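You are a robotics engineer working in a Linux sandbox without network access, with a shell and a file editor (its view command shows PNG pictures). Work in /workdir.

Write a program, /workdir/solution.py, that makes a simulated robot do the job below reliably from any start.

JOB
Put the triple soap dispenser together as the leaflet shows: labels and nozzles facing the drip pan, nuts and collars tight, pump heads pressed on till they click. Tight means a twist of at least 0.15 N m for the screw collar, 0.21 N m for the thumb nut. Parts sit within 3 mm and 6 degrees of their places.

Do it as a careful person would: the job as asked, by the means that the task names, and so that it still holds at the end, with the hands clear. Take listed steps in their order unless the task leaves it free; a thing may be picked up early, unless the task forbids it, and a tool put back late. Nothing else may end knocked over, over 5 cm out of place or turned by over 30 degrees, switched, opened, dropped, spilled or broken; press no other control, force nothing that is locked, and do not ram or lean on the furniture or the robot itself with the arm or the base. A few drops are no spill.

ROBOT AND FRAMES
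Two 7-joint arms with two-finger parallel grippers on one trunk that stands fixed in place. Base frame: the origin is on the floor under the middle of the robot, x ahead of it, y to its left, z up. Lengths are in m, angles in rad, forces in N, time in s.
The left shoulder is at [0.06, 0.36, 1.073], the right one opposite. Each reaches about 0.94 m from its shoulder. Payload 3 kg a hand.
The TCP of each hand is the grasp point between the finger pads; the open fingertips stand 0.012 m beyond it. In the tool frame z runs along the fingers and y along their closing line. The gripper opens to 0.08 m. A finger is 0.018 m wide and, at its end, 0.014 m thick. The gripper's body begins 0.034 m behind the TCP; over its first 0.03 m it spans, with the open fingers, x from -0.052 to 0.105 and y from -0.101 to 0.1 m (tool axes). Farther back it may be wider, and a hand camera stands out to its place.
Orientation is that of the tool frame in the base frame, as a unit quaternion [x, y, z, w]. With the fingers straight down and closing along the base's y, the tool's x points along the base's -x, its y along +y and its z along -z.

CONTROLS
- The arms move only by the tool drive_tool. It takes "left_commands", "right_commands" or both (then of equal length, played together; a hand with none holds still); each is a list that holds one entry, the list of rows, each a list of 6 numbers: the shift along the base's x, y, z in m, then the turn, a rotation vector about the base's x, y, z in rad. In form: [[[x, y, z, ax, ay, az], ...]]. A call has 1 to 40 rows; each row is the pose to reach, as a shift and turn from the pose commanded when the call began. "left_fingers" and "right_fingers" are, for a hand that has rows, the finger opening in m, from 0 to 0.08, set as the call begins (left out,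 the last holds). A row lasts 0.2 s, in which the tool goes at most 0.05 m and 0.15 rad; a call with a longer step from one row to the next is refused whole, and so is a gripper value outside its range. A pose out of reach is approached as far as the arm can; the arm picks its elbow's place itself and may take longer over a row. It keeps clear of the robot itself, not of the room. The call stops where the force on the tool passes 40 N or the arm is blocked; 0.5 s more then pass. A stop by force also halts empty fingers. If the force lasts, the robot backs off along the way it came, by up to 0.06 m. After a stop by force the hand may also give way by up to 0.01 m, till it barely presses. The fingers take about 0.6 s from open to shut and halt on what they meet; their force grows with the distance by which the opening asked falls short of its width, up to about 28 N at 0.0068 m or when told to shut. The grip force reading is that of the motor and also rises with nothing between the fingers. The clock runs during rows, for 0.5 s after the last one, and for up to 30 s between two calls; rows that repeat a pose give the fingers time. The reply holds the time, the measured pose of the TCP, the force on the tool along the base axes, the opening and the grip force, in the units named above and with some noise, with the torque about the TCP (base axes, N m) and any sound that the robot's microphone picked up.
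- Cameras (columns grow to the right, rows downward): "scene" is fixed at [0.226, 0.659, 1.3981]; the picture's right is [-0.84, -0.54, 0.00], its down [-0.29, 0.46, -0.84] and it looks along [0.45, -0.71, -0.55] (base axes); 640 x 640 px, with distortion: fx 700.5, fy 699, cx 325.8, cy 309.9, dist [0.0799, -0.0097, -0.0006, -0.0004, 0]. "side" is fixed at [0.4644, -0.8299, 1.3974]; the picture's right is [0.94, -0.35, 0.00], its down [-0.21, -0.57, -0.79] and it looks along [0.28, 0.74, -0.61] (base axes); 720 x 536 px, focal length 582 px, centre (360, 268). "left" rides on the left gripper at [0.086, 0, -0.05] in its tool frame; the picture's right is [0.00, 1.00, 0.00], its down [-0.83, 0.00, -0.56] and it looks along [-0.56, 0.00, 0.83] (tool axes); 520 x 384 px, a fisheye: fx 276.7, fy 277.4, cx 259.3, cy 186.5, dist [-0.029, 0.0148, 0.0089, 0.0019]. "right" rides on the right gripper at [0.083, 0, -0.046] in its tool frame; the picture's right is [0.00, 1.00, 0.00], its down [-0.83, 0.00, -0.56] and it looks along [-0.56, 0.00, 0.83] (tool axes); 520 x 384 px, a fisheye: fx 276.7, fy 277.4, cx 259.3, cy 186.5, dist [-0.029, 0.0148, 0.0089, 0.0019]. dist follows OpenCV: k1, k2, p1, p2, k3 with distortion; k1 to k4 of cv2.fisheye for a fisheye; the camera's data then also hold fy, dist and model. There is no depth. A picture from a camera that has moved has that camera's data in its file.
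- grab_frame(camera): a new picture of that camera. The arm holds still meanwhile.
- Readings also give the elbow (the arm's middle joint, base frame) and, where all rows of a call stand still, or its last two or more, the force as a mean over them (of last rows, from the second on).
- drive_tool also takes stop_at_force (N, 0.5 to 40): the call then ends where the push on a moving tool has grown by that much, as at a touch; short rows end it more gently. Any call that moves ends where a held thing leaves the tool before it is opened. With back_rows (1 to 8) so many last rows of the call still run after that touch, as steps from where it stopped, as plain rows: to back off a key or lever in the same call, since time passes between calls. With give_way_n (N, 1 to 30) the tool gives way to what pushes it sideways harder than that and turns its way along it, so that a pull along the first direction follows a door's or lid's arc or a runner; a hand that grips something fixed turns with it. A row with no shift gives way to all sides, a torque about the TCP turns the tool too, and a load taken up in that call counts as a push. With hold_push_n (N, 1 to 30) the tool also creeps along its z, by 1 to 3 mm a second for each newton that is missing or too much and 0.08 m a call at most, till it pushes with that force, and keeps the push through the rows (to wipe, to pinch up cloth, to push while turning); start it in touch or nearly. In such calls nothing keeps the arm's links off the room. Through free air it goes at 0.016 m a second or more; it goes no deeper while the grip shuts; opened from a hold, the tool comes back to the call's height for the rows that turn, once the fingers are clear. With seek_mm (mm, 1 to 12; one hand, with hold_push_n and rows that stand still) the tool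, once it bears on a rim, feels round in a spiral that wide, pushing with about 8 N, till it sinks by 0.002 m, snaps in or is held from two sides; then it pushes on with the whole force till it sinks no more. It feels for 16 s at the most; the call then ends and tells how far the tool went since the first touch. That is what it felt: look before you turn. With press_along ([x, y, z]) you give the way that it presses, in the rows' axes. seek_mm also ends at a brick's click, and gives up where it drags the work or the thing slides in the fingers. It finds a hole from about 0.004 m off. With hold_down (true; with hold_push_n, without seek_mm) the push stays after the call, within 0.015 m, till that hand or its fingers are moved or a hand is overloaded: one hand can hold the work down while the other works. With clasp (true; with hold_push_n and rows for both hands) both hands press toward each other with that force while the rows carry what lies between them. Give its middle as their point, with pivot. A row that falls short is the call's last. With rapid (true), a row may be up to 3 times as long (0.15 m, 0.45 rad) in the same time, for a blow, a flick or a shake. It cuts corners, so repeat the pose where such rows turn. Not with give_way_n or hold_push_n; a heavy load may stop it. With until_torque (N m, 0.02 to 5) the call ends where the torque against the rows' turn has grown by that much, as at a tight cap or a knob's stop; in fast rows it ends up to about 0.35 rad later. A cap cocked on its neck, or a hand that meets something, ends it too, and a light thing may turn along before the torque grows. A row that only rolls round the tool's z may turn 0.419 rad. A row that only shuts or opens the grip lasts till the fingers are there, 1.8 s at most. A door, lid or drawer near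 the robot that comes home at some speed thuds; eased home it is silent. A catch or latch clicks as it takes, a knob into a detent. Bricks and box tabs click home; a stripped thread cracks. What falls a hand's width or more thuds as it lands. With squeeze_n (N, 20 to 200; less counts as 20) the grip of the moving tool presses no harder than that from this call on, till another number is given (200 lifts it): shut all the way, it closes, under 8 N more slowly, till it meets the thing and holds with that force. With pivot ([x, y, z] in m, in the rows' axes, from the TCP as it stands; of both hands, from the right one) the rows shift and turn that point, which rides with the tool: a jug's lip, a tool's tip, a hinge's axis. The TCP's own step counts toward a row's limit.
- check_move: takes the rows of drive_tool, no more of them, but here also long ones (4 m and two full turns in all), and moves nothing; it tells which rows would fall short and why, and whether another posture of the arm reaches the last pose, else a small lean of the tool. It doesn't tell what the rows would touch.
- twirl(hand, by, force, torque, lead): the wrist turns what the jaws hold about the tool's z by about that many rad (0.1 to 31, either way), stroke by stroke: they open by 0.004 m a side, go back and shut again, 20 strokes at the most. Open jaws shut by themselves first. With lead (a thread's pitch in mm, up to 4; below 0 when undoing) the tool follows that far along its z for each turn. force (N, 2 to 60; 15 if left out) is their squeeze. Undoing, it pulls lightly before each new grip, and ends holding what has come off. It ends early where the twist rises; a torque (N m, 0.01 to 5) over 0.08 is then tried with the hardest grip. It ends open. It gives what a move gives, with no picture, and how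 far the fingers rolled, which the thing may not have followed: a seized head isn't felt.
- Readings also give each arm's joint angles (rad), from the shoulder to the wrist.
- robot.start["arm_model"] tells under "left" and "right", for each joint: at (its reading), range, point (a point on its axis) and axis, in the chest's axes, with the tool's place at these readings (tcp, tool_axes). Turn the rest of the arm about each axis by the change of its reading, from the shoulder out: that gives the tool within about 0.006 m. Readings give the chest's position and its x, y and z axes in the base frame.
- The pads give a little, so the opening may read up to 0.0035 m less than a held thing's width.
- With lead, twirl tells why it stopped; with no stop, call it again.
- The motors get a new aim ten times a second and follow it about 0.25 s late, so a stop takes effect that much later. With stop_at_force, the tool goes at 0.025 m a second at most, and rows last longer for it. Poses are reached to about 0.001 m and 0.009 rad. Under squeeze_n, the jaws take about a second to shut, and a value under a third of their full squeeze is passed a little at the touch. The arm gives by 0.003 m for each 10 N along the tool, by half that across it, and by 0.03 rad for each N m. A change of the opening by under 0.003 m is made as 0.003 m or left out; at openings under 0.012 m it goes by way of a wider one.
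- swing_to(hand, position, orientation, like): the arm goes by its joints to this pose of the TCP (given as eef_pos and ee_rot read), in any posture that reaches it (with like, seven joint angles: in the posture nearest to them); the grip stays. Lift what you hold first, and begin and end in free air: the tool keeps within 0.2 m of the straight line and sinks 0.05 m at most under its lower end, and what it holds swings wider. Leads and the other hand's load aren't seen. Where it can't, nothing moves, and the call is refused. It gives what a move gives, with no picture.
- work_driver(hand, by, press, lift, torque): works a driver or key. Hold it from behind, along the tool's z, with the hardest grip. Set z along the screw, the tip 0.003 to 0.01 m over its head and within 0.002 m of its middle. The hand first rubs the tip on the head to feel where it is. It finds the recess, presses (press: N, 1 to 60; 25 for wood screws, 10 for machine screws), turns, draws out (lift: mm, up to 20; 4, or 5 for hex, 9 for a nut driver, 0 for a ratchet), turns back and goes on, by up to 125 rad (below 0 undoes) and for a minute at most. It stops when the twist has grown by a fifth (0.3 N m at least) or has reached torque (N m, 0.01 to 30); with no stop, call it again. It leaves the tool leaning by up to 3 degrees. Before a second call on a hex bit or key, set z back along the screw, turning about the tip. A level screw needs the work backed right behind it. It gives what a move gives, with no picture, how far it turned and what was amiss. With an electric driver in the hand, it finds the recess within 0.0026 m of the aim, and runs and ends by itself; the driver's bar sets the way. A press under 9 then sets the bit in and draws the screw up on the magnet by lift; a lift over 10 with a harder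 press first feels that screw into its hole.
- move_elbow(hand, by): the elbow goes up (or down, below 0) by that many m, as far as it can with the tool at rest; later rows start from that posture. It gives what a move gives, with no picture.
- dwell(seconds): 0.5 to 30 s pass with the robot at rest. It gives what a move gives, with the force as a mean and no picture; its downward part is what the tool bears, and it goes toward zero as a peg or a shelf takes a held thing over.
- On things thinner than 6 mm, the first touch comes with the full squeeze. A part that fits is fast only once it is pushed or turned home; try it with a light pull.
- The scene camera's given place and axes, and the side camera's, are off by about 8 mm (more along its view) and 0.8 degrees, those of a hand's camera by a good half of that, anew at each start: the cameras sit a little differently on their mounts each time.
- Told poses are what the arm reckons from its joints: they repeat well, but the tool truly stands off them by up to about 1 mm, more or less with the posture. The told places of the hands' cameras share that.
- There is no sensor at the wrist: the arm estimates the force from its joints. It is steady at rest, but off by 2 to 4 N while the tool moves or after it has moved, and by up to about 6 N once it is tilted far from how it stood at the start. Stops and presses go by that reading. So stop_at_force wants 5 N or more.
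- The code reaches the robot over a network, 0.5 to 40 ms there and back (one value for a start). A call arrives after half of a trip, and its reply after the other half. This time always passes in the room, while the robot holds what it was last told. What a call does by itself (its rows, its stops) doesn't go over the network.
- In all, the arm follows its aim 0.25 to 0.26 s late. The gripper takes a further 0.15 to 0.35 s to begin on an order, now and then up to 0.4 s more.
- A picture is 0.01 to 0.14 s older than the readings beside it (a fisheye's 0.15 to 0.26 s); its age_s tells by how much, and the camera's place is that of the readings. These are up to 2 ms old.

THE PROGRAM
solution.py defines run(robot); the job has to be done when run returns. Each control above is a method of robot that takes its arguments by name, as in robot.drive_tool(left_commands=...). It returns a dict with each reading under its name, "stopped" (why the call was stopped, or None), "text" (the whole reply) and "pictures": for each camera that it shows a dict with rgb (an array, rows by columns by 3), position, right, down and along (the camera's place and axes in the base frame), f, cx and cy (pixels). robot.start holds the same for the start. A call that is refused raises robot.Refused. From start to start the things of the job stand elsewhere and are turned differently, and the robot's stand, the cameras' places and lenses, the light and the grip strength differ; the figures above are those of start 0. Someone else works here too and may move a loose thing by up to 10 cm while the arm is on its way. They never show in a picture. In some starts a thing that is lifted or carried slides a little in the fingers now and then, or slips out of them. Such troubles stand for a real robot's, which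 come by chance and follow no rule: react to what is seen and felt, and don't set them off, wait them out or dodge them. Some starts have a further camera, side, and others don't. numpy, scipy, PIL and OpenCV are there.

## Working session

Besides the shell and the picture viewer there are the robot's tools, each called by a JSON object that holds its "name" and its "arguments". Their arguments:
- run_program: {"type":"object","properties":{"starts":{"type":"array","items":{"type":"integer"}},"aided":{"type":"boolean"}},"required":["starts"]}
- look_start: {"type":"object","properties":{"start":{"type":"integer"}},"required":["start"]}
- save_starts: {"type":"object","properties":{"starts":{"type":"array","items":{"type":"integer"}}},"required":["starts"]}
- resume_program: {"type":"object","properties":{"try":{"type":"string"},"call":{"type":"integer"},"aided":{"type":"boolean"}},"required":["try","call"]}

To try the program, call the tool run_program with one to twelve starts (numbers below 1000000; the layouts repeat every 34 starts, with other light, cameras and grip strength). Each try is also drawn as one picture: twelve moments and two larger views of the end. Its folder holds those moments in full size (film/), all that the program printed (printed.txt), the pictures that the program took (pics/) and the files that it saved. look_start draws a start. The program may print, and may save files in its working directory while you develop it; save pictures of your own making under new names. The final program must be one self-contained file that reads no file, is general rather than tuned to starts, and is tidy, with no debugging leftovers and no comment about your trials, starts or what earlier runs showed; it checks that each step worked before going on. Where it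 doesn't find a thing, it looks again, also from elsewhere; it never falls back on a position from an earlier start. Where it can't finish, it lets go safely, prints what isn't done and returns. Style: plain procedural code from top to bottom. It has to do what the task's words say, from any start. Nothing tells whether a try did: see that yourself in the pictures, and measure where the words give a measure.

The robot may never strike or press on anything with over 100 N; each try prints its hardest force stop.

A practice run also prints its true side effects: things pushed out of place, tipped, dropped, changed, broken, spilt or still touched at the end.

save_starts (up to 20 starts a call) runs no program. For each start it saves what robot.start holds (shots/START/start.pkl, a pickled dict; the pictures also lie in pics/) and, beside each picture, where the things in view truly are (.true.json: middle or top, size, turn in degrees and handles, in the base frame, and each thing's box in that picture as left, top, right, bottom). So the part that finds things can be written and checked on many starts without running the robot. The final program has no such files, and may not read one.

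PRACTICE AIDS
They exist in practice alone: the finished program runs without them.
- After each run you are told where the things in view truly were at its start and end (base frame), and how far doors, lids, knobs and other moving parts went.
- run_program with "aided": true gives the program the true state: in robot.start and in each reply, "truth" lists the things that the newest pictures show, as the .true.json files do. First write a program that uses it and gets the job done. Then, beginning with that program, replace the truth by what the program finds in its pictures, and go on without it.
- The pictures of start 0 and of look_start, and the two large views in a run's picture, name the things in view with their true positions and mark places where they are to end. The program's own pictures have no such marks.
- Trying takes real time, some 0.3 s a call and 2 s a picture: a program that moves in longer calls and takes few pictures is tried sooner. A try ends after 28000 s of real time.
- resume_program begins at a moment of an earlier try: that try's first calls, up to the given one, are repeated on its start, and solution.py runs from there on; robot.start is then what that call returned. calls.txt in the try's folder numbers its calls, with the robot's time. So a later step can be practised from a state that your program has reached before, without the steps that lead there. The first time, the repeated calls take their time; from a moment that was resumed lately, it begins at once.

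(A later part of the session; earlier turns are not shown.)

{"name": "run_program", "arguments": {"starts": [102,105,107,108,111,120,121,125,129,130,132,133], "aided": false}}

```text
start 102: the program ran to its end; ended at 2989 s after 1379 calls; force stops 1, the hardest at 40 N; side effects: none; picture: runs/032_start102/film.png
truly, at the start (base frame, m): shampoo flask middle [0.854, 0.127, 0.807], turned -107.0 degrees; dip tube pump middle [0.654, -0.323, 0.818], turned -90.0 degrees; conditioner flask middle [0.68, 0.339, 0.764], turned -4.0 degrees; dip tube pump middle [0.72, -0.323, 0.818], turned -90.0 degrees; body wash flask middle [0.719, 0.107, 0.807], turned -154.0 degrees; dip tube pump middle [0.786, -0.323, 0.818], turned -90.0 degrees; lock bar middle [0.848, -0.1, 0.764], turned -90.0 degrees; drip pan middle [0.605, 0.0, 0.758], turned -90.0 degrees; drip grate middle [0.605, -0.214, 0.773], turned -90.0 degrees; screw collar middle [0.636, 0.201, 0.757], turned -60.0 degrees; pump head middle [0.631, -0.442, 0.759], turned -103.0 degrees; screw collar middle [0.739, 0.268, 0.757], turned 119.0 degrees; pump head middle [0.727, -0.401, 0.759], turned -177.0 degrees; screw collar middle [0.804, 0.227, 0.757], turned -163.0 degrees; pump head middle [0.81, -0.39, 0.759], turned -90.0 degrees; thumb nut middle [0.669, -0.38, 0.757], turned 27.0 degrees
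truly, at the end (base frame, m): shampoo flask middle [0.765, -0.029, 0.819], turned -90.0 degrees; dip tube pump middle [0.762, -0.033, 0.843], turned -132.0 degrees; conditioner flask middle [0.764, -0.1, 0.819], turned -89.0 degrees; dip tube pump middle [0.764, -0.1, 0.842], turned -154.0 degrees; body wash flask middle [0.764, -0.17, 0.819], turned -88.0 degrees; dip tube pump middle [0.765, -0.17, 0.842], turned -161.0 degrees; lock bar middle [0.765, -0.099, 0.856], turned 90.0 degrees; drip pan middle [0.703, -0.099, 0.77], turned -90.0 degrees; drip grate middle [0.703, -0.099, 0.779], turned 90.0 degrees; screw collar middle [0.764, -0.17, 0.873], turned -160.0 degrees; pump head middle [0.729, -0.321, 0.759], turned -19.0 degrees; screw collar middle [0.765, -0.029, 0.874], turned -161.0 degrees; pump head middle [0.843, 0.042, 0.758], turned 13.0 degrees; screw collar middle [0.764, -0.1, 0.873], turned 166.0 degrees; pump head middle [0.743, -0.03, 0.906], turned -91.0 degrees; thumb nut middle [0.764, 0.03, 0.868], turned -90.0 degrees
148 t270 MISHAP the grate is not where it was
277 t454 MISHAP the bar slipped out of the fingers
795 t1738 MISHAP the head is not where it was
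933 t2038 MISHAP the head did not go into its seat
945 t2054 MISHAP the head is not where it was
1054 t2235 MISHAP the head slipped out of the fingers
1071 t2259 MISHAP there is no way to move the head
Stopped because there is no way to move the head. Not in place: head, head.
seated 15 calls 1379 real 5320

start 105: the program ran to its end; ended at 1790 s after 833 calls; force stops 0; side effects: none; picture: runs/032_start105/film.png
truly, at the start (base frame, m): shampoo flask middle [0.733, -0.002, 0.807], turned -39.0 degrees; dip tube pump middle [0.654, -0.423, 0.818], turned -90.0 degrees; conditioner flask middle [0.856, 0.021, 0.807], turned -35.0 degrees; dip tube pump middle [0.72, -0.423, 0.818], turned -90.0 degrees; body wash flask middle [0.696, 0.251, 0.764], turned 157.0 degrees; dip tube pump middle [0.786, -0.423, 0.818], turned -90.0 degrees; lock bar middle [0.848, -0.2, 0.764], turned -90.0 degrees; drip pan middle [0.605, -0.1, 0.758], turned -90.0 degrees; drip grate middle [0.605, -0.314, 0.773], turned -90.0 degrees; screw collar middle [0.648, 0.121, 0.757], turned -57.0 degrees; pump head middle [0.63, -0.49, 0.759], turned -90.0 degrees; screw collar middle [0.736, 0.088, 0.757], turned -36.0 degrees; pump head middle [0.72, -0.49, 0.759], turned -90.0 degrees; screw collar middle [0.815, 0.124, 0.757], turned -162.0 degrees; pump head middle [0.639, -0.548, 0.759], turned -40.0 degrees; thumb nut middle [0.72, -0.55, 0.757], turned -90.0 degrees
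truly, at the end (base frame, m): shampoo flask middle [0.764, -0.129, 0.819], turned -90.0 degrees; dip tube pump middle [0.764, -0.129, 0.842], turned 121.0 degrees; conditioner flask middle [0.764, -0.2, 0.819], turned -90.0 degrees; dip tube pump middle [0.764, -0.2, 0.842], turned 124.0 degrees; body wash flask middle [0.764, -0.269, 0.819], turned -90.0 degrees; dip tube pump middle [0.765, -0.269, 0.842], turned 121.0 degrees; lock bar middle [0.765, -0.199, 0.856], turned 90.0 degrees; drip pan middle [0.703, -0.201, 0.77], turned -90.0 degrees; drip grate middle [0.703, -0.2, 0.779], turned 90.0 degrees; screw collar middle [0.764, -0.269, 0.873], turned -149.0 degrees; pump head middle [0.744, -0.269, 0.905], turned -92.0 degrees; screw collar middle [0.764, -0.2, 0.873], turned -77.0 degrees; pump head middle [0.744, -0.2, 0.905], turned -91.0 degrees; screw collar middle [0.764, -0.129, 0.873], turned 133.0 degrees; pump head middle [0.744, -0.129, 0.905], turned -89.0 degrees; thumb nut middle [0.764, -0.07, 0.868], turned -84.0 degrees
133 t233 MISHAP the grate is not where it was
215 t358 MISHAP the body wash is not where it was
seated 17 calls 833 real 2764

start 107: the program ran to its end; ended at 1685 s after 801 calls; force stops 0; side effects: none; picture: runs/032_start107/film.png
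truly, at the start (base frame, m): shampoo flask middle [0.826, 0.198, 0.807], turned -112.0 degrees; dip tube pump middle [0.654, -0.223, 0.818], turned -90.0 degrees; conditioner flask middle [0.635, 0.225, 0.807], turned -96.0 degrees; dip tube pump middle [0.72, -0.223, 0.818], turned -90.0 degrees; body wash flask middle [0.728, 0.225, 0.807], turned -87.0 degrees; dip tube pump middle [0.786, -0.223, 0.818], turned -90.0 degrees; lock bar middle [0.848, 0.0, 0.764], turned -90.0 degrees; drip pan middle [0.605, 0.1, 0.758], turned -90.0 degrees; drip grate middle [0.605, -0.114, 0.773], turned -90.0 degrees; screw collar middle [0.692, 0.347, 0.757], turned 172.0 degrees; pump head middle [0.63, -0.29, 0.759], turned -90.0 degrees; screw collar middle [0.75, 0.293, 0.757], turned -157.0 degrees; pump head middle [0.72, -0.29, 0.759], turned -90.0 degrees; screw collar middle [0.817, 0.366, 0.757], turned -100.0 degrees; pump head middle [0.66, -0.353, 0.759], turned 169.0 degrees; thumb nut middle [0.81, -0.289, 0.757], turned -141.0 degrees
truly, at the end (base frame, m): shampoo flask middle [0.765, 0.069, 0.819], turned -90.0 degrees; dip tube pump middle [0.765, 0.07, 0.842], turned 136.0 degrees; conditioner flask middle [0.765, 0.0, 0.819], turned -89.0 degrees; dip tube pump middle [0.765, 0.0, 0.842], turned 20.0 degrees; body wash flask middle [0.766, -0.07, 0.819], turned -90.0 degrees; dip tube pump middle [0.765, -0.07, 0.842], turned 116.0 degrees; lock bar middle [0.764, -0.001, 0.856], turned 90.0 degrees; drip pan middle [0.703, 0.0, 0.77], turned -90.0 degrees; drip grate middle [0.704, 0.0, 0.779], turned -90.0 degrees; screw collar middle [0.766, -0.07, 0.873], turned 177.0 degrees; pump head middle [0.745, -0.07, 0.905], turned -92.0 degrees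; screw collar middle [0.765, 0.0, 0.873], turned 170.0 degrees; pump head middle [0.745, 0.001, 0.905], turned -91.0 degrees; screw collar middle [0.765, 0.069, 0.873], turned -119.0 degrees; pump head middle [0.745, 0.069, 0.905], turned -89.0 degrees; thumb nut middle [0.765, 0.13, 0.868], turned -176.0 degrees
seated 17 calls 801 real 2724

start 108: the program ran to its end; ended at 1892 s after 900 calls; force stops 0; side effects: none; picture: runs/032_start108/film.png
truly, at the start (base frame, m): shampoo flask middle [0.709, 0.44, 0.764], turned -128.0 degrees; dip tube pump middle [0.654, -0.223, 0.818], turned -90.0 degrees; conditioner flask middle [0.635, 0.225, 0.807], turned -96.0 degrees; dip tube pump middle [0.72, -0.223, 0.818], turned -90.0 degrees; body wash flask middle [0.716, 0.203, 0.807], turned 54.0 degrees; dip tube pump middle [0.786, -0.223, 0.818], turned -90.0 degrees; lock bar middle [0.848, 0.0, 0.764], turned -90.0 degrees; drip pan middle [0.605, 0.1, 0.758], turned -90.0 degrees; drip grate middle [0.605, -0.114, 0.773], turned -90.0 degrees; screw collar middle [0.65, 0.305, 0.757], turned -72.0 degrees; pump head middle [0.63, -0.29, 0.759], turned -90.0 degrees; screw collar middle [0.822, 0.245, 0.757], turned 137.0 degrees; pump head middle [0.709, -0.296, 0.759], turned 75.0 degrees; screw collar middle [0.82, 0.315, 0.757], turned -90.0 degrees; pump head middle [0.81, -0.29, 0.759], turned -90.0 degrees; thumb nut middle [0.717, -0.372, 0.757], turned -18.0 degrees
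truly, at the end (base frame, m): shampoo flask middle [0.765, 0.07, 0.819], turned -90.0 degrees; dip tube pump middle [0.765, 0.069, 0.842], turned 133.0 degrees; conditioner flask middle [0.765, 0.0, 0.819], turned -90.0 degrees; dip tube pump middle [0.766, 0.0, 0.842], turned -178.0 degrees; body wash flask middle [0.766, -0.069, 0.819], turned -90.0 degrees; dip tube pump middle [0.765, -0.069, 0.842], turned -165.0 degrees; lock bar middle [0.764, 0.0, 0.856], turned 90.0 degrees; drip pan middle [0.703, 0.0, 0.77], turned -90.0 degrees; drip grate middle [0.703, -0.001, 0.779], turned -89.0 degrees; screw collar middle [0.765, 0.07, 0.873], turned -119.0 degrees; pump head middle [0.746, 0.0, 0.905], turned -90.0 degrees; screw collar middle [0.766, -0.069, 0.873], turned 149.0 degrees; pump head middle [0.745, -0.07, 0.905], turned -89.0 degrees; screw collar middle [0.765, 0.0, 0.873], turned -91.0 degrees; pump head middle [0.745, 0.069, 0.905], turned -90.0 degrees; thumb nut middle [0.765, 0.13, 0.868], turned -118.0 degrees
623 t1410 MISHAP the collar is not where it was
seated 17 calls 900 real 2963

start 111: the program ran to its end; ended at 1988 s after 1012 calls; force stops 1, the hardest at 40 N; side effects: none; picture: runs/032_start111/film.png
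truly, at the start (base frame, m): shampoo flask middle [0.816, 0.455, 0.798], turned 39.0 degrees; dip tube pump middle [0.654, -0.223, 0.818], turned -90.0 degrees; conditioner flask middle [0.764, 0.21, 0.807], turned -165.0 degrees; dip tube pump middle [0.72, -0.223, 0.818], turned -90.0 degrees; body wash flask middle [0.667, 0.412, 0.798], turned -3.0 degrees; dip tube pump middle [0.786, -0.223, 0.818], turned -90.0 degrees; lock bar middle [0.848, 0.0, 0.764], turned -90.0 degrees; drip pan middle [0.605, 0.1, 0.758], turned -90.0 degrees; drip grate middle [0.605, -0.114, 0.773], turned -90.0 degrees; screw collar middle [0.66, 0.315, 0.757], turned -90.0 degrees; pump head middle [0.63, -0.29, 0.759], turned -90.0 degrees; screw collar middle [0.711, 0.318, 0.757], turned -7.0 degrees; pump head middle [0.72, -0.29, 0.759], turned -90.0 degrees; screw collar middle [0.787, 0.299, 0.757], turned -2.0 degrees; pump head middle [0.81, -0.29, 0.759], turned -90.0 degrees; thumb nut middle [0.67, -0.352, 0.757], turned -9.0 degrees
truly, at the end (base frame, m): shampoo flask middle [0.764, 0.07, 0.819], turned -91.0 degrees; dip tube pump middle [0.764, 0.07, 0.842], turned 174.0 degrees; conditioner flask middle [0.764, 0.0, 0.819], turned -90.0 degrees; dip tube pump middle [0.764, 0.0, 0.842], turned -119.0 degrees; body wash flask middle [0.765, -0.069, 0.819], turned -90.0 degrees; dip tube pump middle [0.765, -0.07, 0.842], turned -159.0 degrees; lock bar middle [0.764, 0.001, 0.856], turned 90.0 degrees; drip pan middle [0.702, 0.0, 0.77], turned -90.0 degrees; drip grate middle [0.701, -0.001, 0.779], turned -90.0 degrees; screw collar middle [0.764, 0.07, 0.873], turned -134.0 degrees; pump head middle [0.745, -0.07, 0.905], turned -90.0 degrees; screw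 collar middle [0.764, 0.0, 0.873], turned 8.0 degrees; pump head middle [0.744, 0.071, 0.905], turned -91.0 degrees; screw collar middle [0.765, -0.069, 0.874], turned -94.0 degrees; pump head middle [0.744, 0.0, 0.905], turned -91.0 degrees; thumb nut middle [0.764, -0.13, 0.868], turned -100.0 degrees
834 t1753 MISHAP the head has not gone home
seated 17 calls 1012 real 3222

start 120: the program ran to its end; ended at 2173 s after 1010 calls; force stops 0; side effects: none; picture: runs/032_start120/film.png
truly, at the start (base frame, m): shampoo flask middle [0.8, 0.222, 0.807], turned 150.0 degrees; dip tube pump middle [0.654, -0.223, 0.818], turned -90.0 degrees; conditioner flask middle [0.691, 0.226, 0.807], turned 72.0 degrees; dip tube pump middle [0.72, -0.223, 0.818], turned -90.0 degrees; body wash flask middle [0.786, 0.443, 0.764], turned -154.0 degrees; dip tube pump middle [0.786, -0.223, 0.818], turned -90.0 degrees; lock bar middle [0.848, 0.0, 0.764], turned -90.0 degrees; drip pan middle [0.605, 0.1, 0.758], turned -90.0 degrees; drip grate middle [0.605, -0.114, 0.773], turned -90.0 degrees; screw collar middle [0.66, 0.315, 0.757], turned -90.0 degrees; pump head middle [0.633, -0.282, 0.759], turned -44.0 degrees; screw collar middle [0.685, 0.369, 0.757], turned 64.0 degrees; pump head middle [0.72, -0.29, 0.759], turned -90.0 degrees; screw collar middle [0.727, 0.294, 0.757], turned 95.0 degrees; pump head middle [0.824, -0.29, 0.759], turned -63.0 degrees; thumb nut middle [0.674, -0.346, 0.757], turned -127.0 degrees
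truly, at the end (base frame, m): shampoo flask middle [0.765, 0.069, 0.819], turned -90.0 degrees; dip tube pump middle [0.764, 0.07, 0.842], turned 153.0 degrees; conditioner flask middle [0.764, 0.0, 0.819], turned -90.0 degrees; dip tube pump middle [0.765, -0.001, 0.842], turned -133.0 degrees; body wash flask middle [0.764, -0.07, 0.819], turned -90.0 degrees; dip tube pump middle [0.764, -0.07, 0.842], turned 122.0 degrees; lock bar middle [0.764, -0.001, 0.856], turned 90.0 degrees; drip pan middle [0.701, 0.0, 0.77], turned -91.0 degrees; drip grate middle [0.701, 0.0, 0.779], turned -90.0 degrees; screw collar middle [0.765, 0.069, 0.873], turned -107.0 degrees; pump head middle [0.744, -0.07, 0.905], turned -89.0 degrees; screw collar middle [0.764, -0.07, 0.873], turned 126.0 degrees; pump head middle [0.744, 0.07, 0.905], turned -91.0 degrees; screw collar middle [0.764, 0.0, 0.873], turned 12.0 degrees; pump head middle [0.745, -0.001, 0.905], turned -91.0 degrees; thumb nut middle [0.764, 0.13, 0.868], turned 96.0 degrees
686 t1520 MISHAP the head slipped out of the fingers
804 t1716 MISHAP there is no way to move the head
880 t1914 MISHAP the fingers did not close on the head
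928 t2026 MISHAP the arm fell short
942 t2059 MISHAP the fingers did not close on the head
seated 17 calls 1010 real 3218

start 121: the program ran to its end; ended at 1930 s after 937 calls; force stops 0; side effects: none; picture: runs/032_start121/film.png
truly, at the start (base frame, m): shampoo flask middle [0.8, 0.424, 0.807], turned 5.0 degrees; dip tube pump middle [0.654, -0.173, 0.818], turned -90.0 degrees; conditioner flask middle [0.61, 0.491, 0.764], turned 73.0 degrees; dip tube pump middle [0.72, -0.173, 0.818], turned -90.0 degrees; body wash flask middle [0.728, 0.275, 0.807], turned -87.0 degrees; dip tube pump middle [0.786, -0.173, 0.818], turned -90.0 degrees; lock bar middle [0.848, 0.05, 0.764], turned -90.0 degrees; drip pan middle [0.605, 0.15, 0.758], turned -90.0 degrees; drip grate middle [0.605, -0.064, 0.773], turned -90.0 degrees; screw collar middle [0.643, 0.341, 0.757], turned -62.0 degrees; pump head middle [0.63, -0.24, 0.759], turned -90.0 degrees; screw collar middle [0.738, 0.396, 0.757], turned -74.0 degrees; pump head middle [0.778, -0.323, 0.759], turned 4.0 degrees; screw collar middle [0.834, 0.342, 0.757], turned 140.0 degrees; pump head middle [0.81, -0.24, 0.759], turned -90.0 degrees; thumb nut middle [0.674, -0.294, 0.757], turned -177.0 degrees
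truly, at the end (base frame, m): shampoo flask middle [0.765, 0.12, 0.819], turned -91.0 degrees; dip tube pump middle [0.765, 0.119, 0.842], turned 142.0 degrees; conditioner flask middle [0.765, 0.05, 0.819], turned -89.0 degrees; dip tube pump middle [0.765, 0.05, 0.842], turned -180.0 degrees; body wash flask middle [0.765, -0.021, 0.819], turned -90.0 degrees; dip tube pump middle [0.765, -0.021, 0.842], turned -167.0 degrees; lock bar middle [0.766, 0.049, 0.856], turned -90.0 degrees; drip pan middle [0.704, 0.05, 0.77], turned -90.0 degrees; drip grate middle [0.703, 0.05, 0.779], turned -90.0 degrees; screw collar middle [0.765, 0.12, 0.873], turned -119.0 degrees; pump head middle [0.745, -0.022, 0.905], turned -88.0 degrees; screw collar middle [0.765, 0.05, 0.874], turned -129.0 degrees; pump head middle [0.745, 0.119, 0.905], turned -91.0 degrees; screw collar middle [0.765, -0.021, 0.873], turned 149.0 degrees; pump head middle [0.745, 0.05, 0.905], turned -91.0 degrees; thumb nut middle [0.765, -0.08, 0.868], turned -76.0 degrees
94 t185 MISHAP the fingers did not close on the pan
217 t364 MISHAP the conditioner slipped out of the fingers
706 t1550 MISHAP the head slipped out of the fingers
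893 t1863 MISHAP the arm fell short
seated 17 calls 937 real 2964

start 125: the program ran to its end; ended at 1832 s after 881 calls; force stops 0; side effects: none; picture: runs/032_start125/film.png
truly, at the start (base frame, m): shampoo flask middle [0.832, 0.442, 0.764], turned -9.0 degrees; dip tube pump middle [0.654, -0.223, 0.818], turned -90.0 degrees; conditioner flask middle [0.635, 0.225, 0.807], turned -96.0 degrees; dip tube pump middle [0.72, -0.223, 0.818], turned -90.0 degrees; body wash flask middle [0.728, 0.225, 0.807], turned -87.0 degrees; dip tube pump middle [0.786, -0.223, 0.818], turned -90.0 degrees; lock bar middle [0.848, 0.0, 0.764], turned -90.0 degrees; drip pan middle [0.605, 0.1, 0.758], turned -90.0 degrees; drip grate middle [0.605, -0.114, 0.773], turned -90.0 degrees; screw collar middle [0.66, 0.315, 0.757], turned -90.0 degrees; pump head middle [0.652, -0.329, 0.759], turned -74.0 degrees; screw collar middle [0.755, 0.329, 0.757], turned -89.0 degrees; pump head middle [0.732, -0.287, 0.759], turned -12.0 degrees; screw collar middle [0.689, 0.369, 0.757], turned -22.0 degrees; pump head middle [0.81, -0.29, 0.759], turned -90.0 degrees; thumb nut middle [0.717, -0.372, 0.757], turned 130.0 degrees
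truly, at the end (base frame, m): shampoo flask middle [0.765, 0.07, 0.819], turned -90.0 degrees; dip tube pump middle [0.765, 0.07, 0.842], turned -175.0 degrees; conditioner flask middle [0.764, 0.0, 0.819], turned -90.0 degrees; dip tube pump middle [0.764, 0.0, 0.842], turned -70.0 degrees; body wash flask middle [0.765, -0.071, 0.819], turned -90.0 degrees; dip tube pump middle [0.765, -0.07, 0.842], turned 119.0 degrees; lock bar middle [0.766, -0.001, 0.856], turned 90.0 degrees; drip pan middle [0.702, 0.001, 0.77], turned -90.0 degrees; drip grate middle [0.702, 0.0, 0.779], turned -90.0 degrees; screw collar middle [0.765, 0.07, 0.873], turned 143.0 degrees; pump head middle [0.744, 0.0, 0.905], turned -91.0 degrees; screw collar middle [0.764, 0.0, 0.873], turned 136.0 degrees; pump head middle [0.744, 0.07, 0.905], turned -90.0 degrees; screw collar middle [0.765, -0.071, 0.873], turned -5.0 degrees; pump head middle [0.744, -0.07, 0.905], turned -91.0 degrees; thumb nut middle [0.765, -0.13, 0.868], turned -161.0 degrees
562 t1269 MISHAP the collar is not where it was
seated 17 calls 881 real 2859

start 129: the program ran to its end; ended at 1798 s after 869 calls; force stops 0; side effects: none; picture: runs/032_start129/film.png
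truly, at the start (base frame, m): shampoo flask middle [0.82, 0.225, 0.807], turned -86.0 degrees; dip tube pump middle [0.654, -0.223, 0.818], turned -90.0 degrees; conditioner flask middle [0.739, 0.196, 0.807], turned 5.0 degrees; dip tube pump middle [0.72, -0.223, 0.818], turned -90.0 degrees; body wash flask middle [0.807, 0.449, 0.764], turned -164.0 degrees; dip tube pump middle [0.786, -0.223, 0.818], turned -90.0 degrees; lock bar middle [0.848, 0.0, 0.764], turned -90.0 degrees; drip pan middle [0.605, 0.1, 0.758], turned -90.0 degrees; drip grate middle [0.605, -0.114, 0.773], turned -90.0 degrees; screw collar middle [0.686, 0.288, 0.757], turned -29.0 degrees; pump head middle [0.63, -0.29, 0.759], turned -90.0 degrees; screw collar middle [0.714, 0.355, 0.757], turned 142.0 degrees; pump head middle [0.72, -0.29, 0.759], turned -90.0 degrees; screw collar middle [0.828, 0.294, 0.757], turned -8.0 degrees; pump head middle [0.81, -0.29, 0.759], turned -90.0 degrees; thumb nut middle [0.696, -0.364, 0.757], turned -54.0 degrees
truly, at the end (base frame, m): shampoo flask middle [0.765, 0.07, 0.819], turned -90.0 degrees; dip tube pump middle [0.765, 0.07, 0.842], turned -164.0 degrees; conditioner flask middle [0.765, 0.001, 0.819], turned -90.0 degrees; dip tube pump middle [0.765, 0.0, 0.842], turned -109.0 degrees; body wash flask middle [0.765, -0.07, 0.819], turned -90.0 degrees; dip tube pump middle [0.765, -0.071, 0.842], turned 116.0 degrees; lock bar middle [0.764, 0.001, 0.856], turned 90.0 degrees; drip pan middle [0.703, -0.001, 0.77], turned -90.0 degrees; drip grate middle [0.703, 0.0, 0.779], turned -90.0 degrees; screw collar middle [0.765, 0.07, 0.873], turned -101.0 degrees; pump head middle [0.744, -0.07, 0.905], turned -91.0 degrees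; screw collar middle [0.765, 0.001, 0.873], turned -11.0 degrees; pump head middle [0.745, 0.0, 0.905], turned -89.0 degrees; screw collar middle [0.765, -0.07, 0.873], turned -28.0 degrees; pump head middle [0.745, 0.07, 0.905], turned -92.0 degrees; thumb nut middle [0.765, 0.13, 0.868], turned -107.0 degrees
128 t214 MISHAP the grate is not where it was
seated 17 calls 869 real 2781

start 130: the program ran to its end; ended at 1733 s after 800 calls; force stops 0; side effects: none; picture: runs/032_start130/film.png
truly, at the start (base frame, m): shampoo flask middle [0.799, 0.375, 0.807], turned -166.0 degrees; dip tube pump middle [0.654, -0.223, 0.818], turned -90.0 degrees; conditioner flask middle [0.844, 0.234, 0.807], turned 176.0 degrees; dip tube pump middle [0.72, -0.223, 0.818], turned -90.0 degrees; body wash flask middle [0.701, 0.453, 0.764], turned -2.0 degrees; dip tube pump middle [0.786, -0.223, 0.818], turned -90.0 degrees; lock bar middle [0.848, 0.0, 0.764], turned -90.0 degrees; drip pan middle [0.57, 0.107, 0.758], turned -104.0 degrees; drip grate middle [0.605, -0.114, 0.773], turned -90.0 degrees; screw collar middle [0.647, 0.257, 0.757], turned -75.0 degrees; pump head middle [0.63, -0.29, 0.759], turned -90.0 degrees; screw collar middle [0.738, 0.246, 0.757], turned 26.0 degrees; pump head middle [0.72, -0.29, 0.759], turned -90.0 degrees; screw collar middle [0.793, 0.314, 0.757], turned 2.0 degrees; pump head middle [0.832, -0.298, 0.759], turned 96.0 degrees; thumb nut middle [0.664, -0.367, 0.757], turned 22.0 degrees
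truly, at the end (base frame, m): shampoo flask middle [0.765, 0.07, 0.819], turned -89.0 degrees; dip tube pump middle [0.765, 0.07, 0.842], turned 143.0 degrees; conditioner flask middle [0.764, 0.0, 0.819], turned -90.0 degrees; dip tube pump middle [0.764, 0.0, 0.842], turned 14.0 degrees; body wash flask middle [0.765, -0.069, 0.819], turned -90.0 degrees; dip tube pump middle [0.765, -0.069, 0.842], turned -170.0 degrees; lock bar middle [0.764, 0.001, 0.856], turned 90.0 degrees; drip pan middle [0.703, 0.0, 0.77], turned -90.0 degrees; drip grate middle [0.703, 0.0, 0.779], turned -90.0 degrees; screw collar middle [0.764, 0.0, 0.874], turned -114.0 degrees; pump head middle [0.744, 0.0, 0.905], turned -91.0 degrees; screw collar middle [0.765, -0.069, 0.873], turned 112.0 degrees; pump head middle [0.745, 0.07, 0.905], turned -91.0 degrees; screw collar middle [0.765, 0.07, 0.873], turned -86.0 degrees; pump head middle [0.745, -0.069, 0.905], turned -90.0 degrees; thumb nut middle [0.764, 0.13, 0.868], turned -106.0 degrees
seated 17 calls 800 real 2618

start 132: the program ran to its end; ended at 1825 s after 850 calls; force stops 0; side effects: none; picture: runs/032_start132/film.png
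truly, at the start (base frame, m): shampoo flask middle [0.779, 0.355, 0.798], turned -5.0 degrees; dip tube pump middle [0.654, -0.323, 0.818], turned -90.0 degrees; conditioner flask middle [0.828, 0.132, 0.807], turned 156.0 degrees; dip tube pump middle [0.72, -0.323, 0.818], turned -90.0 degrees; body wash flask middle [0.728, 0.125, 0.807], turned -87.0 degrees; dip tube pump middle [0.786, -0.323, 0.818], turned -90.0 degrees; lock bar middle [0.848, -0.1, 0.764], turned -90.0 degrees; drip pan middle [0.605, 0.0, 0.758], turned -90.0 degrees; drip grate middle [0.605, -0.214, 0.773], turned -90.0 degrees; screw collar middle [0.636, 0.185, 0.757], turned -76.0 degrees; pump head middle [0.66, -0.461, 0.759], turned -112.0 degrees; screw collar middle [0.74, 0.215, 0.757], turned -90.0 degrees; pump head middle [0.704, -0.379, 0.759], turned -134.0 degrees; screw collar middle [0.831, 0.236, 0.757], turned 9.0 degrees; pump head middle [0.81, -0.39, 0.759], turned -90.0 degrees; thumb nut middle [0.72, -0.45, 0.757], turned -90.0 degrees
truly, at the end (base frame, m): shampoo flask middle [0.764, -0.029, 0.819], turned -89.0 degrees; dip tube pump middle [0.765, -0.03, 0.842], turned -170.0 degrees; conditioner flask middle [0.765, -0.1, 0.819], turned -90.0 degrees; dip tube pump middle [0.765, -0.1, 0.842], turned 124.0 degrees; body wash flask middle [0.765, -0.169, 0.819], turned -90.0 degrees; dip tube pump middle [0.765, -0.17, 0.842], turned -168.0 degrees; lock bar middle [0.764, -0.099, 0.856], turned 90.0 degrees; drip pan middle [0.703, -0.099, 0.77], turned -90.0 degrees; drip grate middle [0.703, -0.099, 0.779], turned 90.0 degrees; screw collar middle [0.765, -0.169, 0.873], turned -162.0 degrees; pump head middle [0.744, -0.03, 0.905], turned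 -89.0 degrees; screw collar middle [0.764, -0.029, 0.873], turned 53.0 degrees; pump head middle [0.745, -0.17, 0.905], turned -90.0 degrees; screw collar middle [0.765, -0.1, 0.873], turned -98.0 degrees; pump head middle [0.745, -0.099, 0.905], turned -91.0 degrees; thumb nut middle [0.764, 0.03, 0.868], turned 103.0 degrees
134 t242 MISHAP the grate is not where it was
seated 17 calls 850 real 2879

start 133: the program ran to its end; ended at 1754 s after 836 calls; force stops 0; side effects: none; picture: runs/032_start133/film.png
truly, at the start (base frame, m): shampoo flask middle [0.739, 0.379, 0.798], turned 3.0 degrees; dip tube pump middle [0.654, -0.273, 0.818], turned -90.0 degrees; conditioner flask middle [0.635, 0.175, 0.807], turned -96.0 degrees; dip tube pump middle [0.72, -0.273, 0.818], turned -90.0 degrees; body wash flask middle [0.717, 0.141, 0.807], turned -83.0 degrees; dip tube pump middle [0.786, -0.273, 0.818], turned -90.0 degrees; lock bar middle [0.848, -0.05, 0.764], turned -90.0 degrees; drip pan middle [0.605, 0.05, 0.758], turned -90.0 degrees; drip grate middle [0.605, -0.164, 0.773], turned -90.0 degrees; screw collar middle [0.629, 0.293, 0.757], turned 150.0 degrees; pump head middle [0.63, -0.34, 0.759], turned -90.0 degrees; screw collar middle [0.81, 0.197, 0.757], turned 0.0 degrees; pump head middle [0.72, -0.34, 0.759], turned -90.0 degrees; screw collar middle [0.753, 0.318, 0.757], turned 79.0 degrees; pump head middle [0.81, -0.34, 0.759], turned -90.0 degrees; thumb nut middle [0.677, -0.414, 0.757], turned -111.0 degrees
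truly, at the end (base frame, m): shampoo flask middle [0.765, 0.02, 0.819], turned -89.0 degrees; dip tube pump middle [0.765, 0.019, 0.842], turned -109.0 degrees; conditioner flask middle [0.765, -0.05, 0.819], turned -90.0 degrees; dip tube pump middle [0.765, -0.05, 0.842], turned 113.0 degrees; body wash flask middle [0.765, -0.12, 0.819], turned -90.0 degrees; dip tube pump middle [0.766, -0.12, 0.842], turned 129.0 degrees; lock bar middle [0.765, -0.051, 0.856], turned 90.0 degrees; drip pan middle [0.703, -0.05, 0.77], turned -90.0 degrees; drip grate middle [0.703, -0.05, 0.779], turned -90.0 degrees; screw collar middle [0.765, 0.02, 0.873], turned 37.0 degrees; pump head middle [0.745, 0.02, 0.905], turned -92.0 degrees; screw collar middle [0.765, -0.12, 0.873], turned 30.0 degrees; pump head middle [0.746, -0.12, 0.905], turned -89.0 degrees; screw collar middle [0.765, -0.05, 0.873], turned 157.0 degrees; pump head middle [0.745, -0.049, 0.905], turned -91.0 degrees; thumb nut middle [0.765, -0.18, 0.868], turned -102.0 degrees
637 t1469 MISHAP the fingers met something on their way to the head
seated 17 calls 836 real 2733
```

```bash
cd /workdir; awk '$1>=740 && $1<=1075' runs/032_start102/log.txt | cut -c1-170
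```

```text
752 t1683 base 0.78 [-0.121 -0.201 -0.020] -0.07884 [0.765 -0.099 0.749]
752 t1683 confirm collar 0.47 0.93 0.28 [-0.372 -1.025 0.488] 
752 t1683 home collar True 0.49
752 t1683 PLAN head right 0.20 seat [0.000 -0.000 -1.000 0.729 -0.420 0.768] [0.000 0.000 -1.000 0.765 -0.028 0.919] 0.0233
757 t1693 confirm head 0.69 0.74 0.51 [-0.542 -0.097 -0.029] 
761 t1698 confirm head 0.64 0.87 0.38 [-0.118 0.377 0.198] 
762 t1700 gripped head 0.0224 0.0233 38.30 [1.2 1.1 1.1]
768 t1708 held head 0.54 [0.734 -0.257 -0.016] [-0.4 1.9 -1.7]  0.0224
770 t1710 lowered head 6.58 True [0.0000 0.0000]
771 t1710 STOP drive_tool stopped in row 3 (right hand): the force on the tool passed its limit at 40 N (the readings are from after the stop); the commanded pose is now 
771 t1712 sought head [-0.3 0.1 5.7]
775 t1714 held head 0.47 [-1.8 -0.1 -2.0] [-0.8 -6.4 -0.3]  0.0224
777 t1717 lowered head 2.64 True [2.0 0.0]
795 t1738 base 0.82 [0.213 0.137 -0.013] -0.01198 [0.765 -0.099 0.749]
795 t1738 confirm head 0.13 0.64 0.00872 [0.742 0.239 -0.083] 
795 t1738 MISHAP the head is not where it was
811 t1758 found head 0.10 
811 t1758 found head 0.16 
830 t1789 found head 0.13 
830 t1789 found head 0.13 
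846 t1816 found head 0 
846 t1816 found head 0.15 
868 t1856 found head 0.12 
868 t1856 found head 0.12 
868 t1856 PLAN head right 0.29 seat [0.000 0.000 -1.000 0.632 -0.442 0.767] [0.000 0.000 -1.000 0.746 -0.029 0.920] 0.0628
876 t1881 confirm head 0.64 0.82 0.51 [0.232 0.601 -0.009] 
880 t1885 confirm head 0.60 0.94 0.38 [0.152 0.707 0.099] 
882 t1888 gripped head 0.0628 0.0628 38.10 [0.8 1.7 0.6]
888 t1896 held head 0.60 [0.195 -0.143 -0.376] [0.092 -0.453 -0.301]  0.0628
890 t1898 lowered head 23.09 True [0.0000 0.0000]
894 t1918 sought head [3.2 -5.3 22.3]
898 t1920 held head 0.51 [2.2 -0.2 -2.4] [-0.012 -1.012 -0.084]  0.0628
900 t1922 lowered head 19.68 True [2.0 0.0]
903 t1941 sought head [2.3 -4.3 18.1]
906 t1959 sought head [1.8 -0.9 17.6]
910 t1962 held head 0.53 [-0.0 0.4 -2.0] [1.0 -3.5 -3.4]  0.063
912 t1964 lowered head 21.58 True [0.9 -1.6]
915 t1982 sought head [-0.7 -4.0 20.4]
919 t1985 held head 0.53 [0.171 -0.014 -0.052] [0.146 -0.279 -0.150]  0.063
921 t1987 lowered head 21.14 True [0.0 2.5]
923 t2005 sought head [-0.3 2.8 20.4]
927 t2007 held head 0.54 [0.044 -0.004 -0.558] [0.155 -0.477 -0.400]  0.0632
929 t2010 lowered head 20.49 True [0.0 -2.5]
931 t2027 sought head [3.6 2.8 16.5]
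932 t2027 STOP drive_tool stopped in row 3 (right hand): it sank and bears again, or is held from two sides; the commanded pose is now the measured one
932 t2037 sought head [4.8 9.7 -19.3]
933 t2038 MISHAP the head did not go into its seat
939 t2047 held head 0.32 [0.5 -0.3 -2.0] [0.5 1.1 -0.5]  0.0628
941 t2050 lowered head 3.56 True [0.0000 0.0000]
945 t2054 confirm head 0.25 0.36 0.20 [-1.1 0.5 -0.1] 
945 t2054 MISHAP the head is not where it was
962 t2075 base 0.70 [-0.215 0.281 -0.007] -0.04239 [0.765 -0.098 0.749]
978 t2095 found head 0.52 
978 t2095 PLAN head right 1.24 seat [-0.003 0.208 -0.978 0.811 -0.389 0.765] [-0.001 0.208 -0.978 0.745 -0.028 0.916] 0.0628
983 t2129 confirm head 0.63 0.84 0.47 [-0.169 -0.133 -0.078] 
987 t2134 confirm head 0.43 0.90 0.33 [-0.333 0.398 0.158] 
988 t2136 gripped head 0.0628 0.0628 38.20 [0.200 1.100 0.700]
994 t2145 held head 0.43 [0.349 -0.074 -0.218] [0.134 -0.335 -0.443]  0.0628
996 t2148 lowered head 7.53 True [0.0000 0.0000]
997 t2148 STOP drive_tool stopped in row 3 (right hand): it sank and bears again, or is held from two sides; the commanded pose is now the measured one
997 t2158 sought head [-3.2 -0.2 0.3]
1015 t2180 base 0.79 [0.033 -0.110 -0.009] 0.0333 [0.765 -0.099 0.749]
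1015 t2180 confirm head 0.56 0.92 0.42 [-2.9 -1.6 0.2] 
1020 t2186 HEARD drive_tool heard: snap stops so far: 1, the hardest at 40 N
1023 t2191 press True 5.36
1040 t2213 base 0.72 [-0.116 0.026 -0.010] -0.12 [0.765 -0.099 0.749]
1040 t2213 confirm head 0.58 0.94 0.43 [1.1 -0.8 1.1] 
1040 t2213 home head True 1.10
1040 t2213 PLAN head right 0.90 seat [0.031 0.102 -0.994 0.655 -0.437 0.766] [-0.184 0.097 -0.978 0.764 -0.099 0.916] 0.0233
1045 t2223 confirm head 0.61 0.77 0.47 [-0.507 -0.040 -0.013] 
1049 t2227 confirm head 0.52 0.96 0.30 [-0.493 0.030 0.504] 
1051 t2230 gripped head 0.0224 0.0233 37.90 [0.900 -0.400 0.900]
1054 t2232 HEARD drive_tool heard: thud stops so far: 1, the hardest at 40 N stopped in 
1054 t2232 STOP drive_tool stopped in row 11 (right hand): the held thing left the tool; the commanded pose is now the measured one
1054 t2235 MISHAP the head slipped out of the fingers
1071 t2259 found head 0.60 
1071 t2259 MISHAP there is no way to move the head
```

View /workdir/runs/032_start102/film.png

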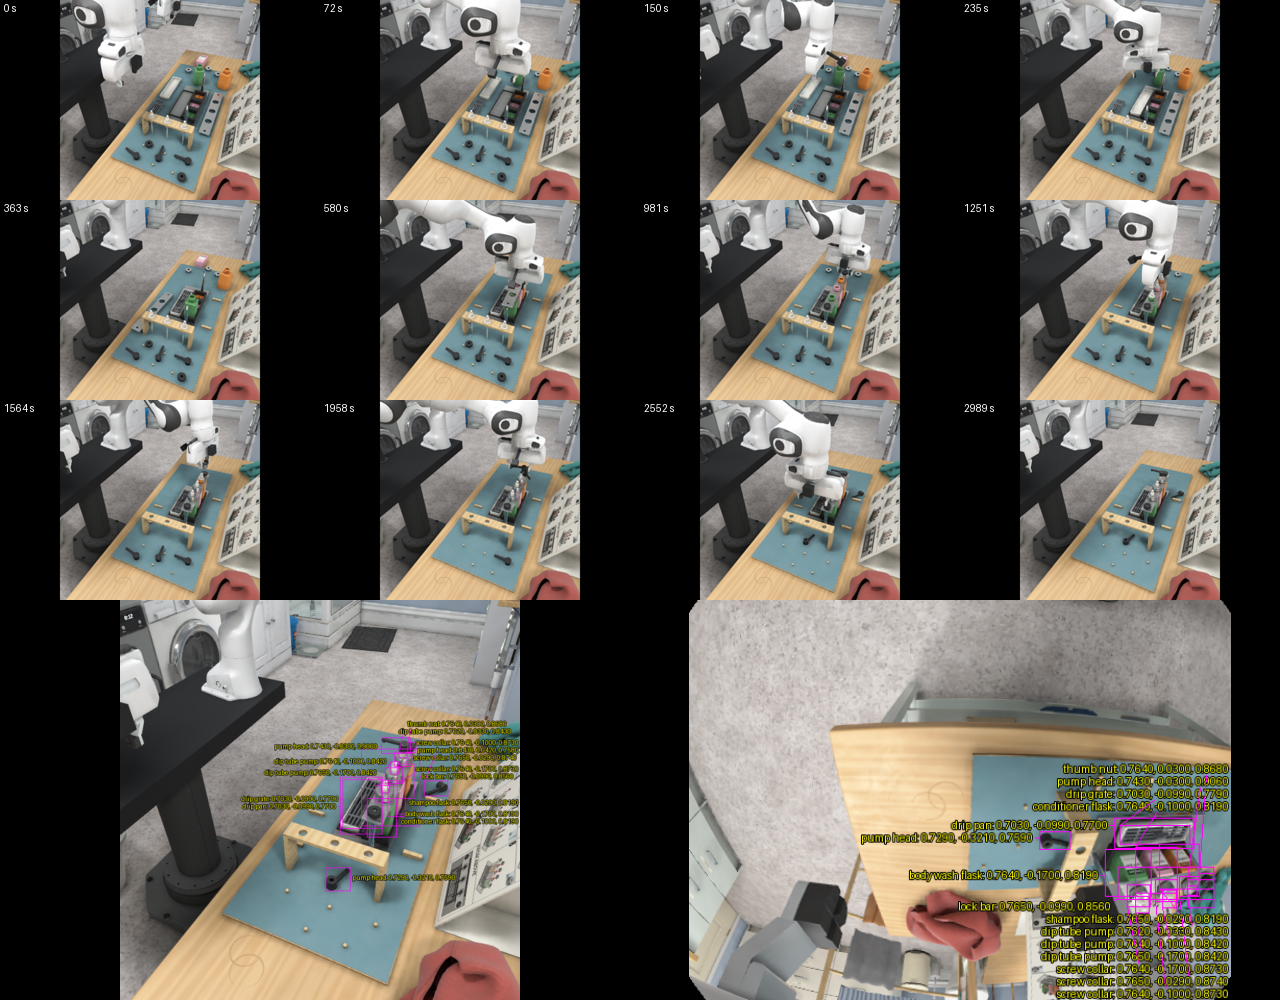

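```bash
cd /workdir; awk '$1>=440 && $1<=752' runs/032_start102/log.txt | grep -v "base 0\|STOP" | cut -c1-150 | tail -75; grep -n "^77[01] " runs/032_start102/calls.txt | cut -c1-400
```

```text
441 t882 confirm nut 0.48 0.99 0.29 [-0.127 -0.247 -0.185] 
442 t884 gripped nut 0.0272 0.0273 38.30 [0.100 0.200 0.600]
448 t892 held nut 0.63 [-0.701 0.377 -0.580] [-0.114 0.008 0.235]  0.0272
450 t894 lowered nut 6.91 True [0.0000 0.0000]
451 t898 sought nut [0.5 -1.1 0.6]
470 t923 confirm nut 0.69 0.94 0.53 [-0.489 -0.140 0.460] 
478 t934 confirm nut 0.63 0.94 0.51 [-0.219 -0.470 0.015] 
482 t939 confirm nut 0.48 0.97 0.38 [0.245 -0.230 0.084] 
483 t981 twirl nut  10.00 [0.063 -0.283 -0.774]
485 t1023 twirl nut  10.00 [-0.3 0.1 -3.8]
487 t1065 twirl nut  10.00 [-0.3 -0.6 -5.9]
489 t1106 twirl nut torque asked for 8.22 [-0.4 0.4 -6.7]
506 t1126 confirm nut 0.62 0.94 0.46 [0.101 0.417 0.070] 
506 t1126 home nut True 0.07032
506 t1126 PLAN pump right 0.22 seat [0.000 0.000 -1.000 0.655 -0.323 0.874] [0.000 0.000 -1.000 0.764 -0.029 0.898] 0.0135
514 t1140 confirm pump 0.81 0.86 0.50 [-0.279 -0.290 -0.004] 
518 t1144 confirm pump 0.76 0.87 0.48 [-0.553 0.048 0.076] 
520 t1147 gripped pump 0.0126 0.0135 37.80 [0.000 0.000 -0.100]
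526 t1155 held pump 0.66 [0.8 0.7 -1.7] [0.206 -0.501 -0.006]  0.0126
529 t1164 lowered pump 1.74 True [0.0000 0.0000]
533 t1168 confirm pump 0.61 0.95 0.49 [0.626 0.484 0.079] 
533 t1168 PLAN pump right 0.16 seat [0.000 0.000 -1.000 0.721 -0.322 0.874] [0.000 0.000 -1.000 0.764 -0.099 0.898] 0.0135
538 t1176 confirm pump 0.78 0.86 0.44 [-0.515 -0.207 0.014] 
542 t1180 confirm pump 0.71 0.88 0.45 [-0.470 -0.239 0.051] 
544 t1183 gripped pump 0.0124 0.0135 37.90 [2.0 0.9 1.8]
550 t1191 held pump 0.53 [-0.006 0.207 -0.411] [0.133 0.019 -0.004]  0.0124
553 t1199 lowered pump 0.42 True [0.0000 0.0000]
557 t1203 confirm pump 0.67 0.96 0.44 [-0.093 -0.084 0.033] 
557 t1203 PLAN pump right 0.16 seat [0.000 0.000 -1.000 0.787 -0.322 0.874] [0.000 0.000 -1.000 0.764 -0.169 0.898] 0.0135
562 t1209 confirm pump 0.81 0.84 0.52 [-0.390 -0.468 0.004] 
566 t1214 confirm pump 0.75 0.81 0.46 [-0.259 0.195 0.070] 
567 t1216 gripped pump 0.0126 0.0135 37.70 [0.800 0.600 0.500]
573 t1223 held pump 0.63 [0.596 0.730 -0.942] [0.187 -0.260 0.005]  0.0126
576 t1232 lowered pump 1.15 True [0.0000 0.0000]
580 t1236 confirm pump 0.74 0.95 0.52 [0.158 -0.068 0.020] 
580 t1236 PLAN collar right 0.79 seat [0.151 0.143 -0.978 0.635 0.202 0.767] [0.148 -0.146 -0.978 0.764 -0.169 0.889] 0.0353
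585 t1259 confirm collar 0.54 0.60 0.49 [1.2 0.5 0.1] 
589 t1264 confirm collar 0.64 0.43 0.49 [-0.071 0.236 0.970] 
591 t1266 gripped collar 0.0342 0.0353 38.30 [2.1 0.1 -1.2]
597 t1274 held collar 0.74 [0.821 0.551 -0.701] [-0.354 0.445 0.439]  0.0342
599 t1278 lowered collar 1.52 True [0.0000 0.0000]
603 t1283 confirm collar 0.65 0.97 0.48 [1.3 -0.1 0.2] 
608 t1289 confirm collar 0.55 0.99 0.34 [-0.3 1.4 0.1] 
612 t1294 confirm collar 0.67 0.96 0.43 [-0.546 0.554 0.736] 
614 t1337 twirl collar  10.00 [-2.2 -2.2 -4.7]
616 t1355 twirl collar torque asked for 1.97 [-1.3 -1.6 -5.1]
633 t1381 confirm collar 0.56 0.94 0.31 [-0.5 -1.5 1.1] 
633 t1381 home collar True 1.09
633 t1381 PLAN collar left 0.97 seat [0.194 -0.074 -0.978 0.803 0.229 0.767] [0.148 -0.146 -0.978 0.763 -0.098 0.889] 0.0353
642 t1401 confirm collar 0.67 0.60 0.44 [0.208 -0.204 0.023] 
646 t1406 confirm collar 0.57 0.50 0.36 [0.840 -0.297 0.332] 
648 t1408 gripped collar 0.0338 0.0353 37.70 [0.100 -0.300 0.300]
654 t1416 held collar 0.88 [0.321 0.331 -0.407] [0.004 0.263 -0.038]  0.0338
656 t1421 lowered collar 1.44 True [0.0000 0.0000]
660 t1425 confirm collar 0.62 0.97 0.42 [0.779 -0.641 0.159] 
668 t1438 confirm collar 0.51 0.99 0.28 [-0.095 0.907 0.034] 
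672 t1442 confirm collar 0.57 0.92 0.37 [-0.1 1.2 0.6] 
674 t1485 twirl collar  10.00 [-1.6 -2.0 -4.2]
676 t1513 twirl collar torque asked for 2.69 [-0.7 -1.3 -5.5]
693 t1533 confirm collar 0.49 0.98 0.29 [-0.586 -1.008 0.978] 
693 t1533 home collar True 0.98
693 t1533 PLAN collar left 0.75 seat [0.070 -0.196 -0.978 0.739 0.270 0.767] [0.201 -0.053 -0.978 0.765 -0.028 0.889] 0.0353
701 t1552 confirm collar 0.74 0.68 0.53 [0.6 -1.2 0.0] 
705 t1556 confirm collar 0.75 0.52 0.47 [-0.472 -0.682 0.537] 
707 t1559 gripped collar 0.0348 0.0353 38.50 [0.8 -0.4 1.4]
713 t1565 held collar 0.84 [0.333 0.149 -0.567] [-0.093 0.205 0.109]  0.0348
715 t1570 lowered collar 1.17 True [0.0000 0.0000]
719 t1574 confirm collar 0.59 0.92 0.38 [0.058 -0.213 0.018] 
727 t1585 confirm collar 0.60 0.99 0.39 [-0.602 0.627 0.143] 
731 t1590 confirm collar 0.66 0.89 0.41 [0.514 0.259 0.622] 
733 t1634 twirl collar  10.00 [-1.3 -0.8 -4.1]
735 t1662 twirl collar torque asked for 2.76 [-0.7 -0.6 -5.0]
752 t1683 confirm collar 0.47 0.93 0.28 [-0.372 -1.025 0.488] 
752 t1683 home collar True 0.49
752 t1683 PLAN head right 0.20 seat [0.000 -0.000 -1.000 0.729 -0.420 0.768] [0.000 0.000 -1.000 0.765 -0.028 0.919] 0.0233
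770:770 1710.5 s drive_tool
771:771 1712.0 s drive_tool
```

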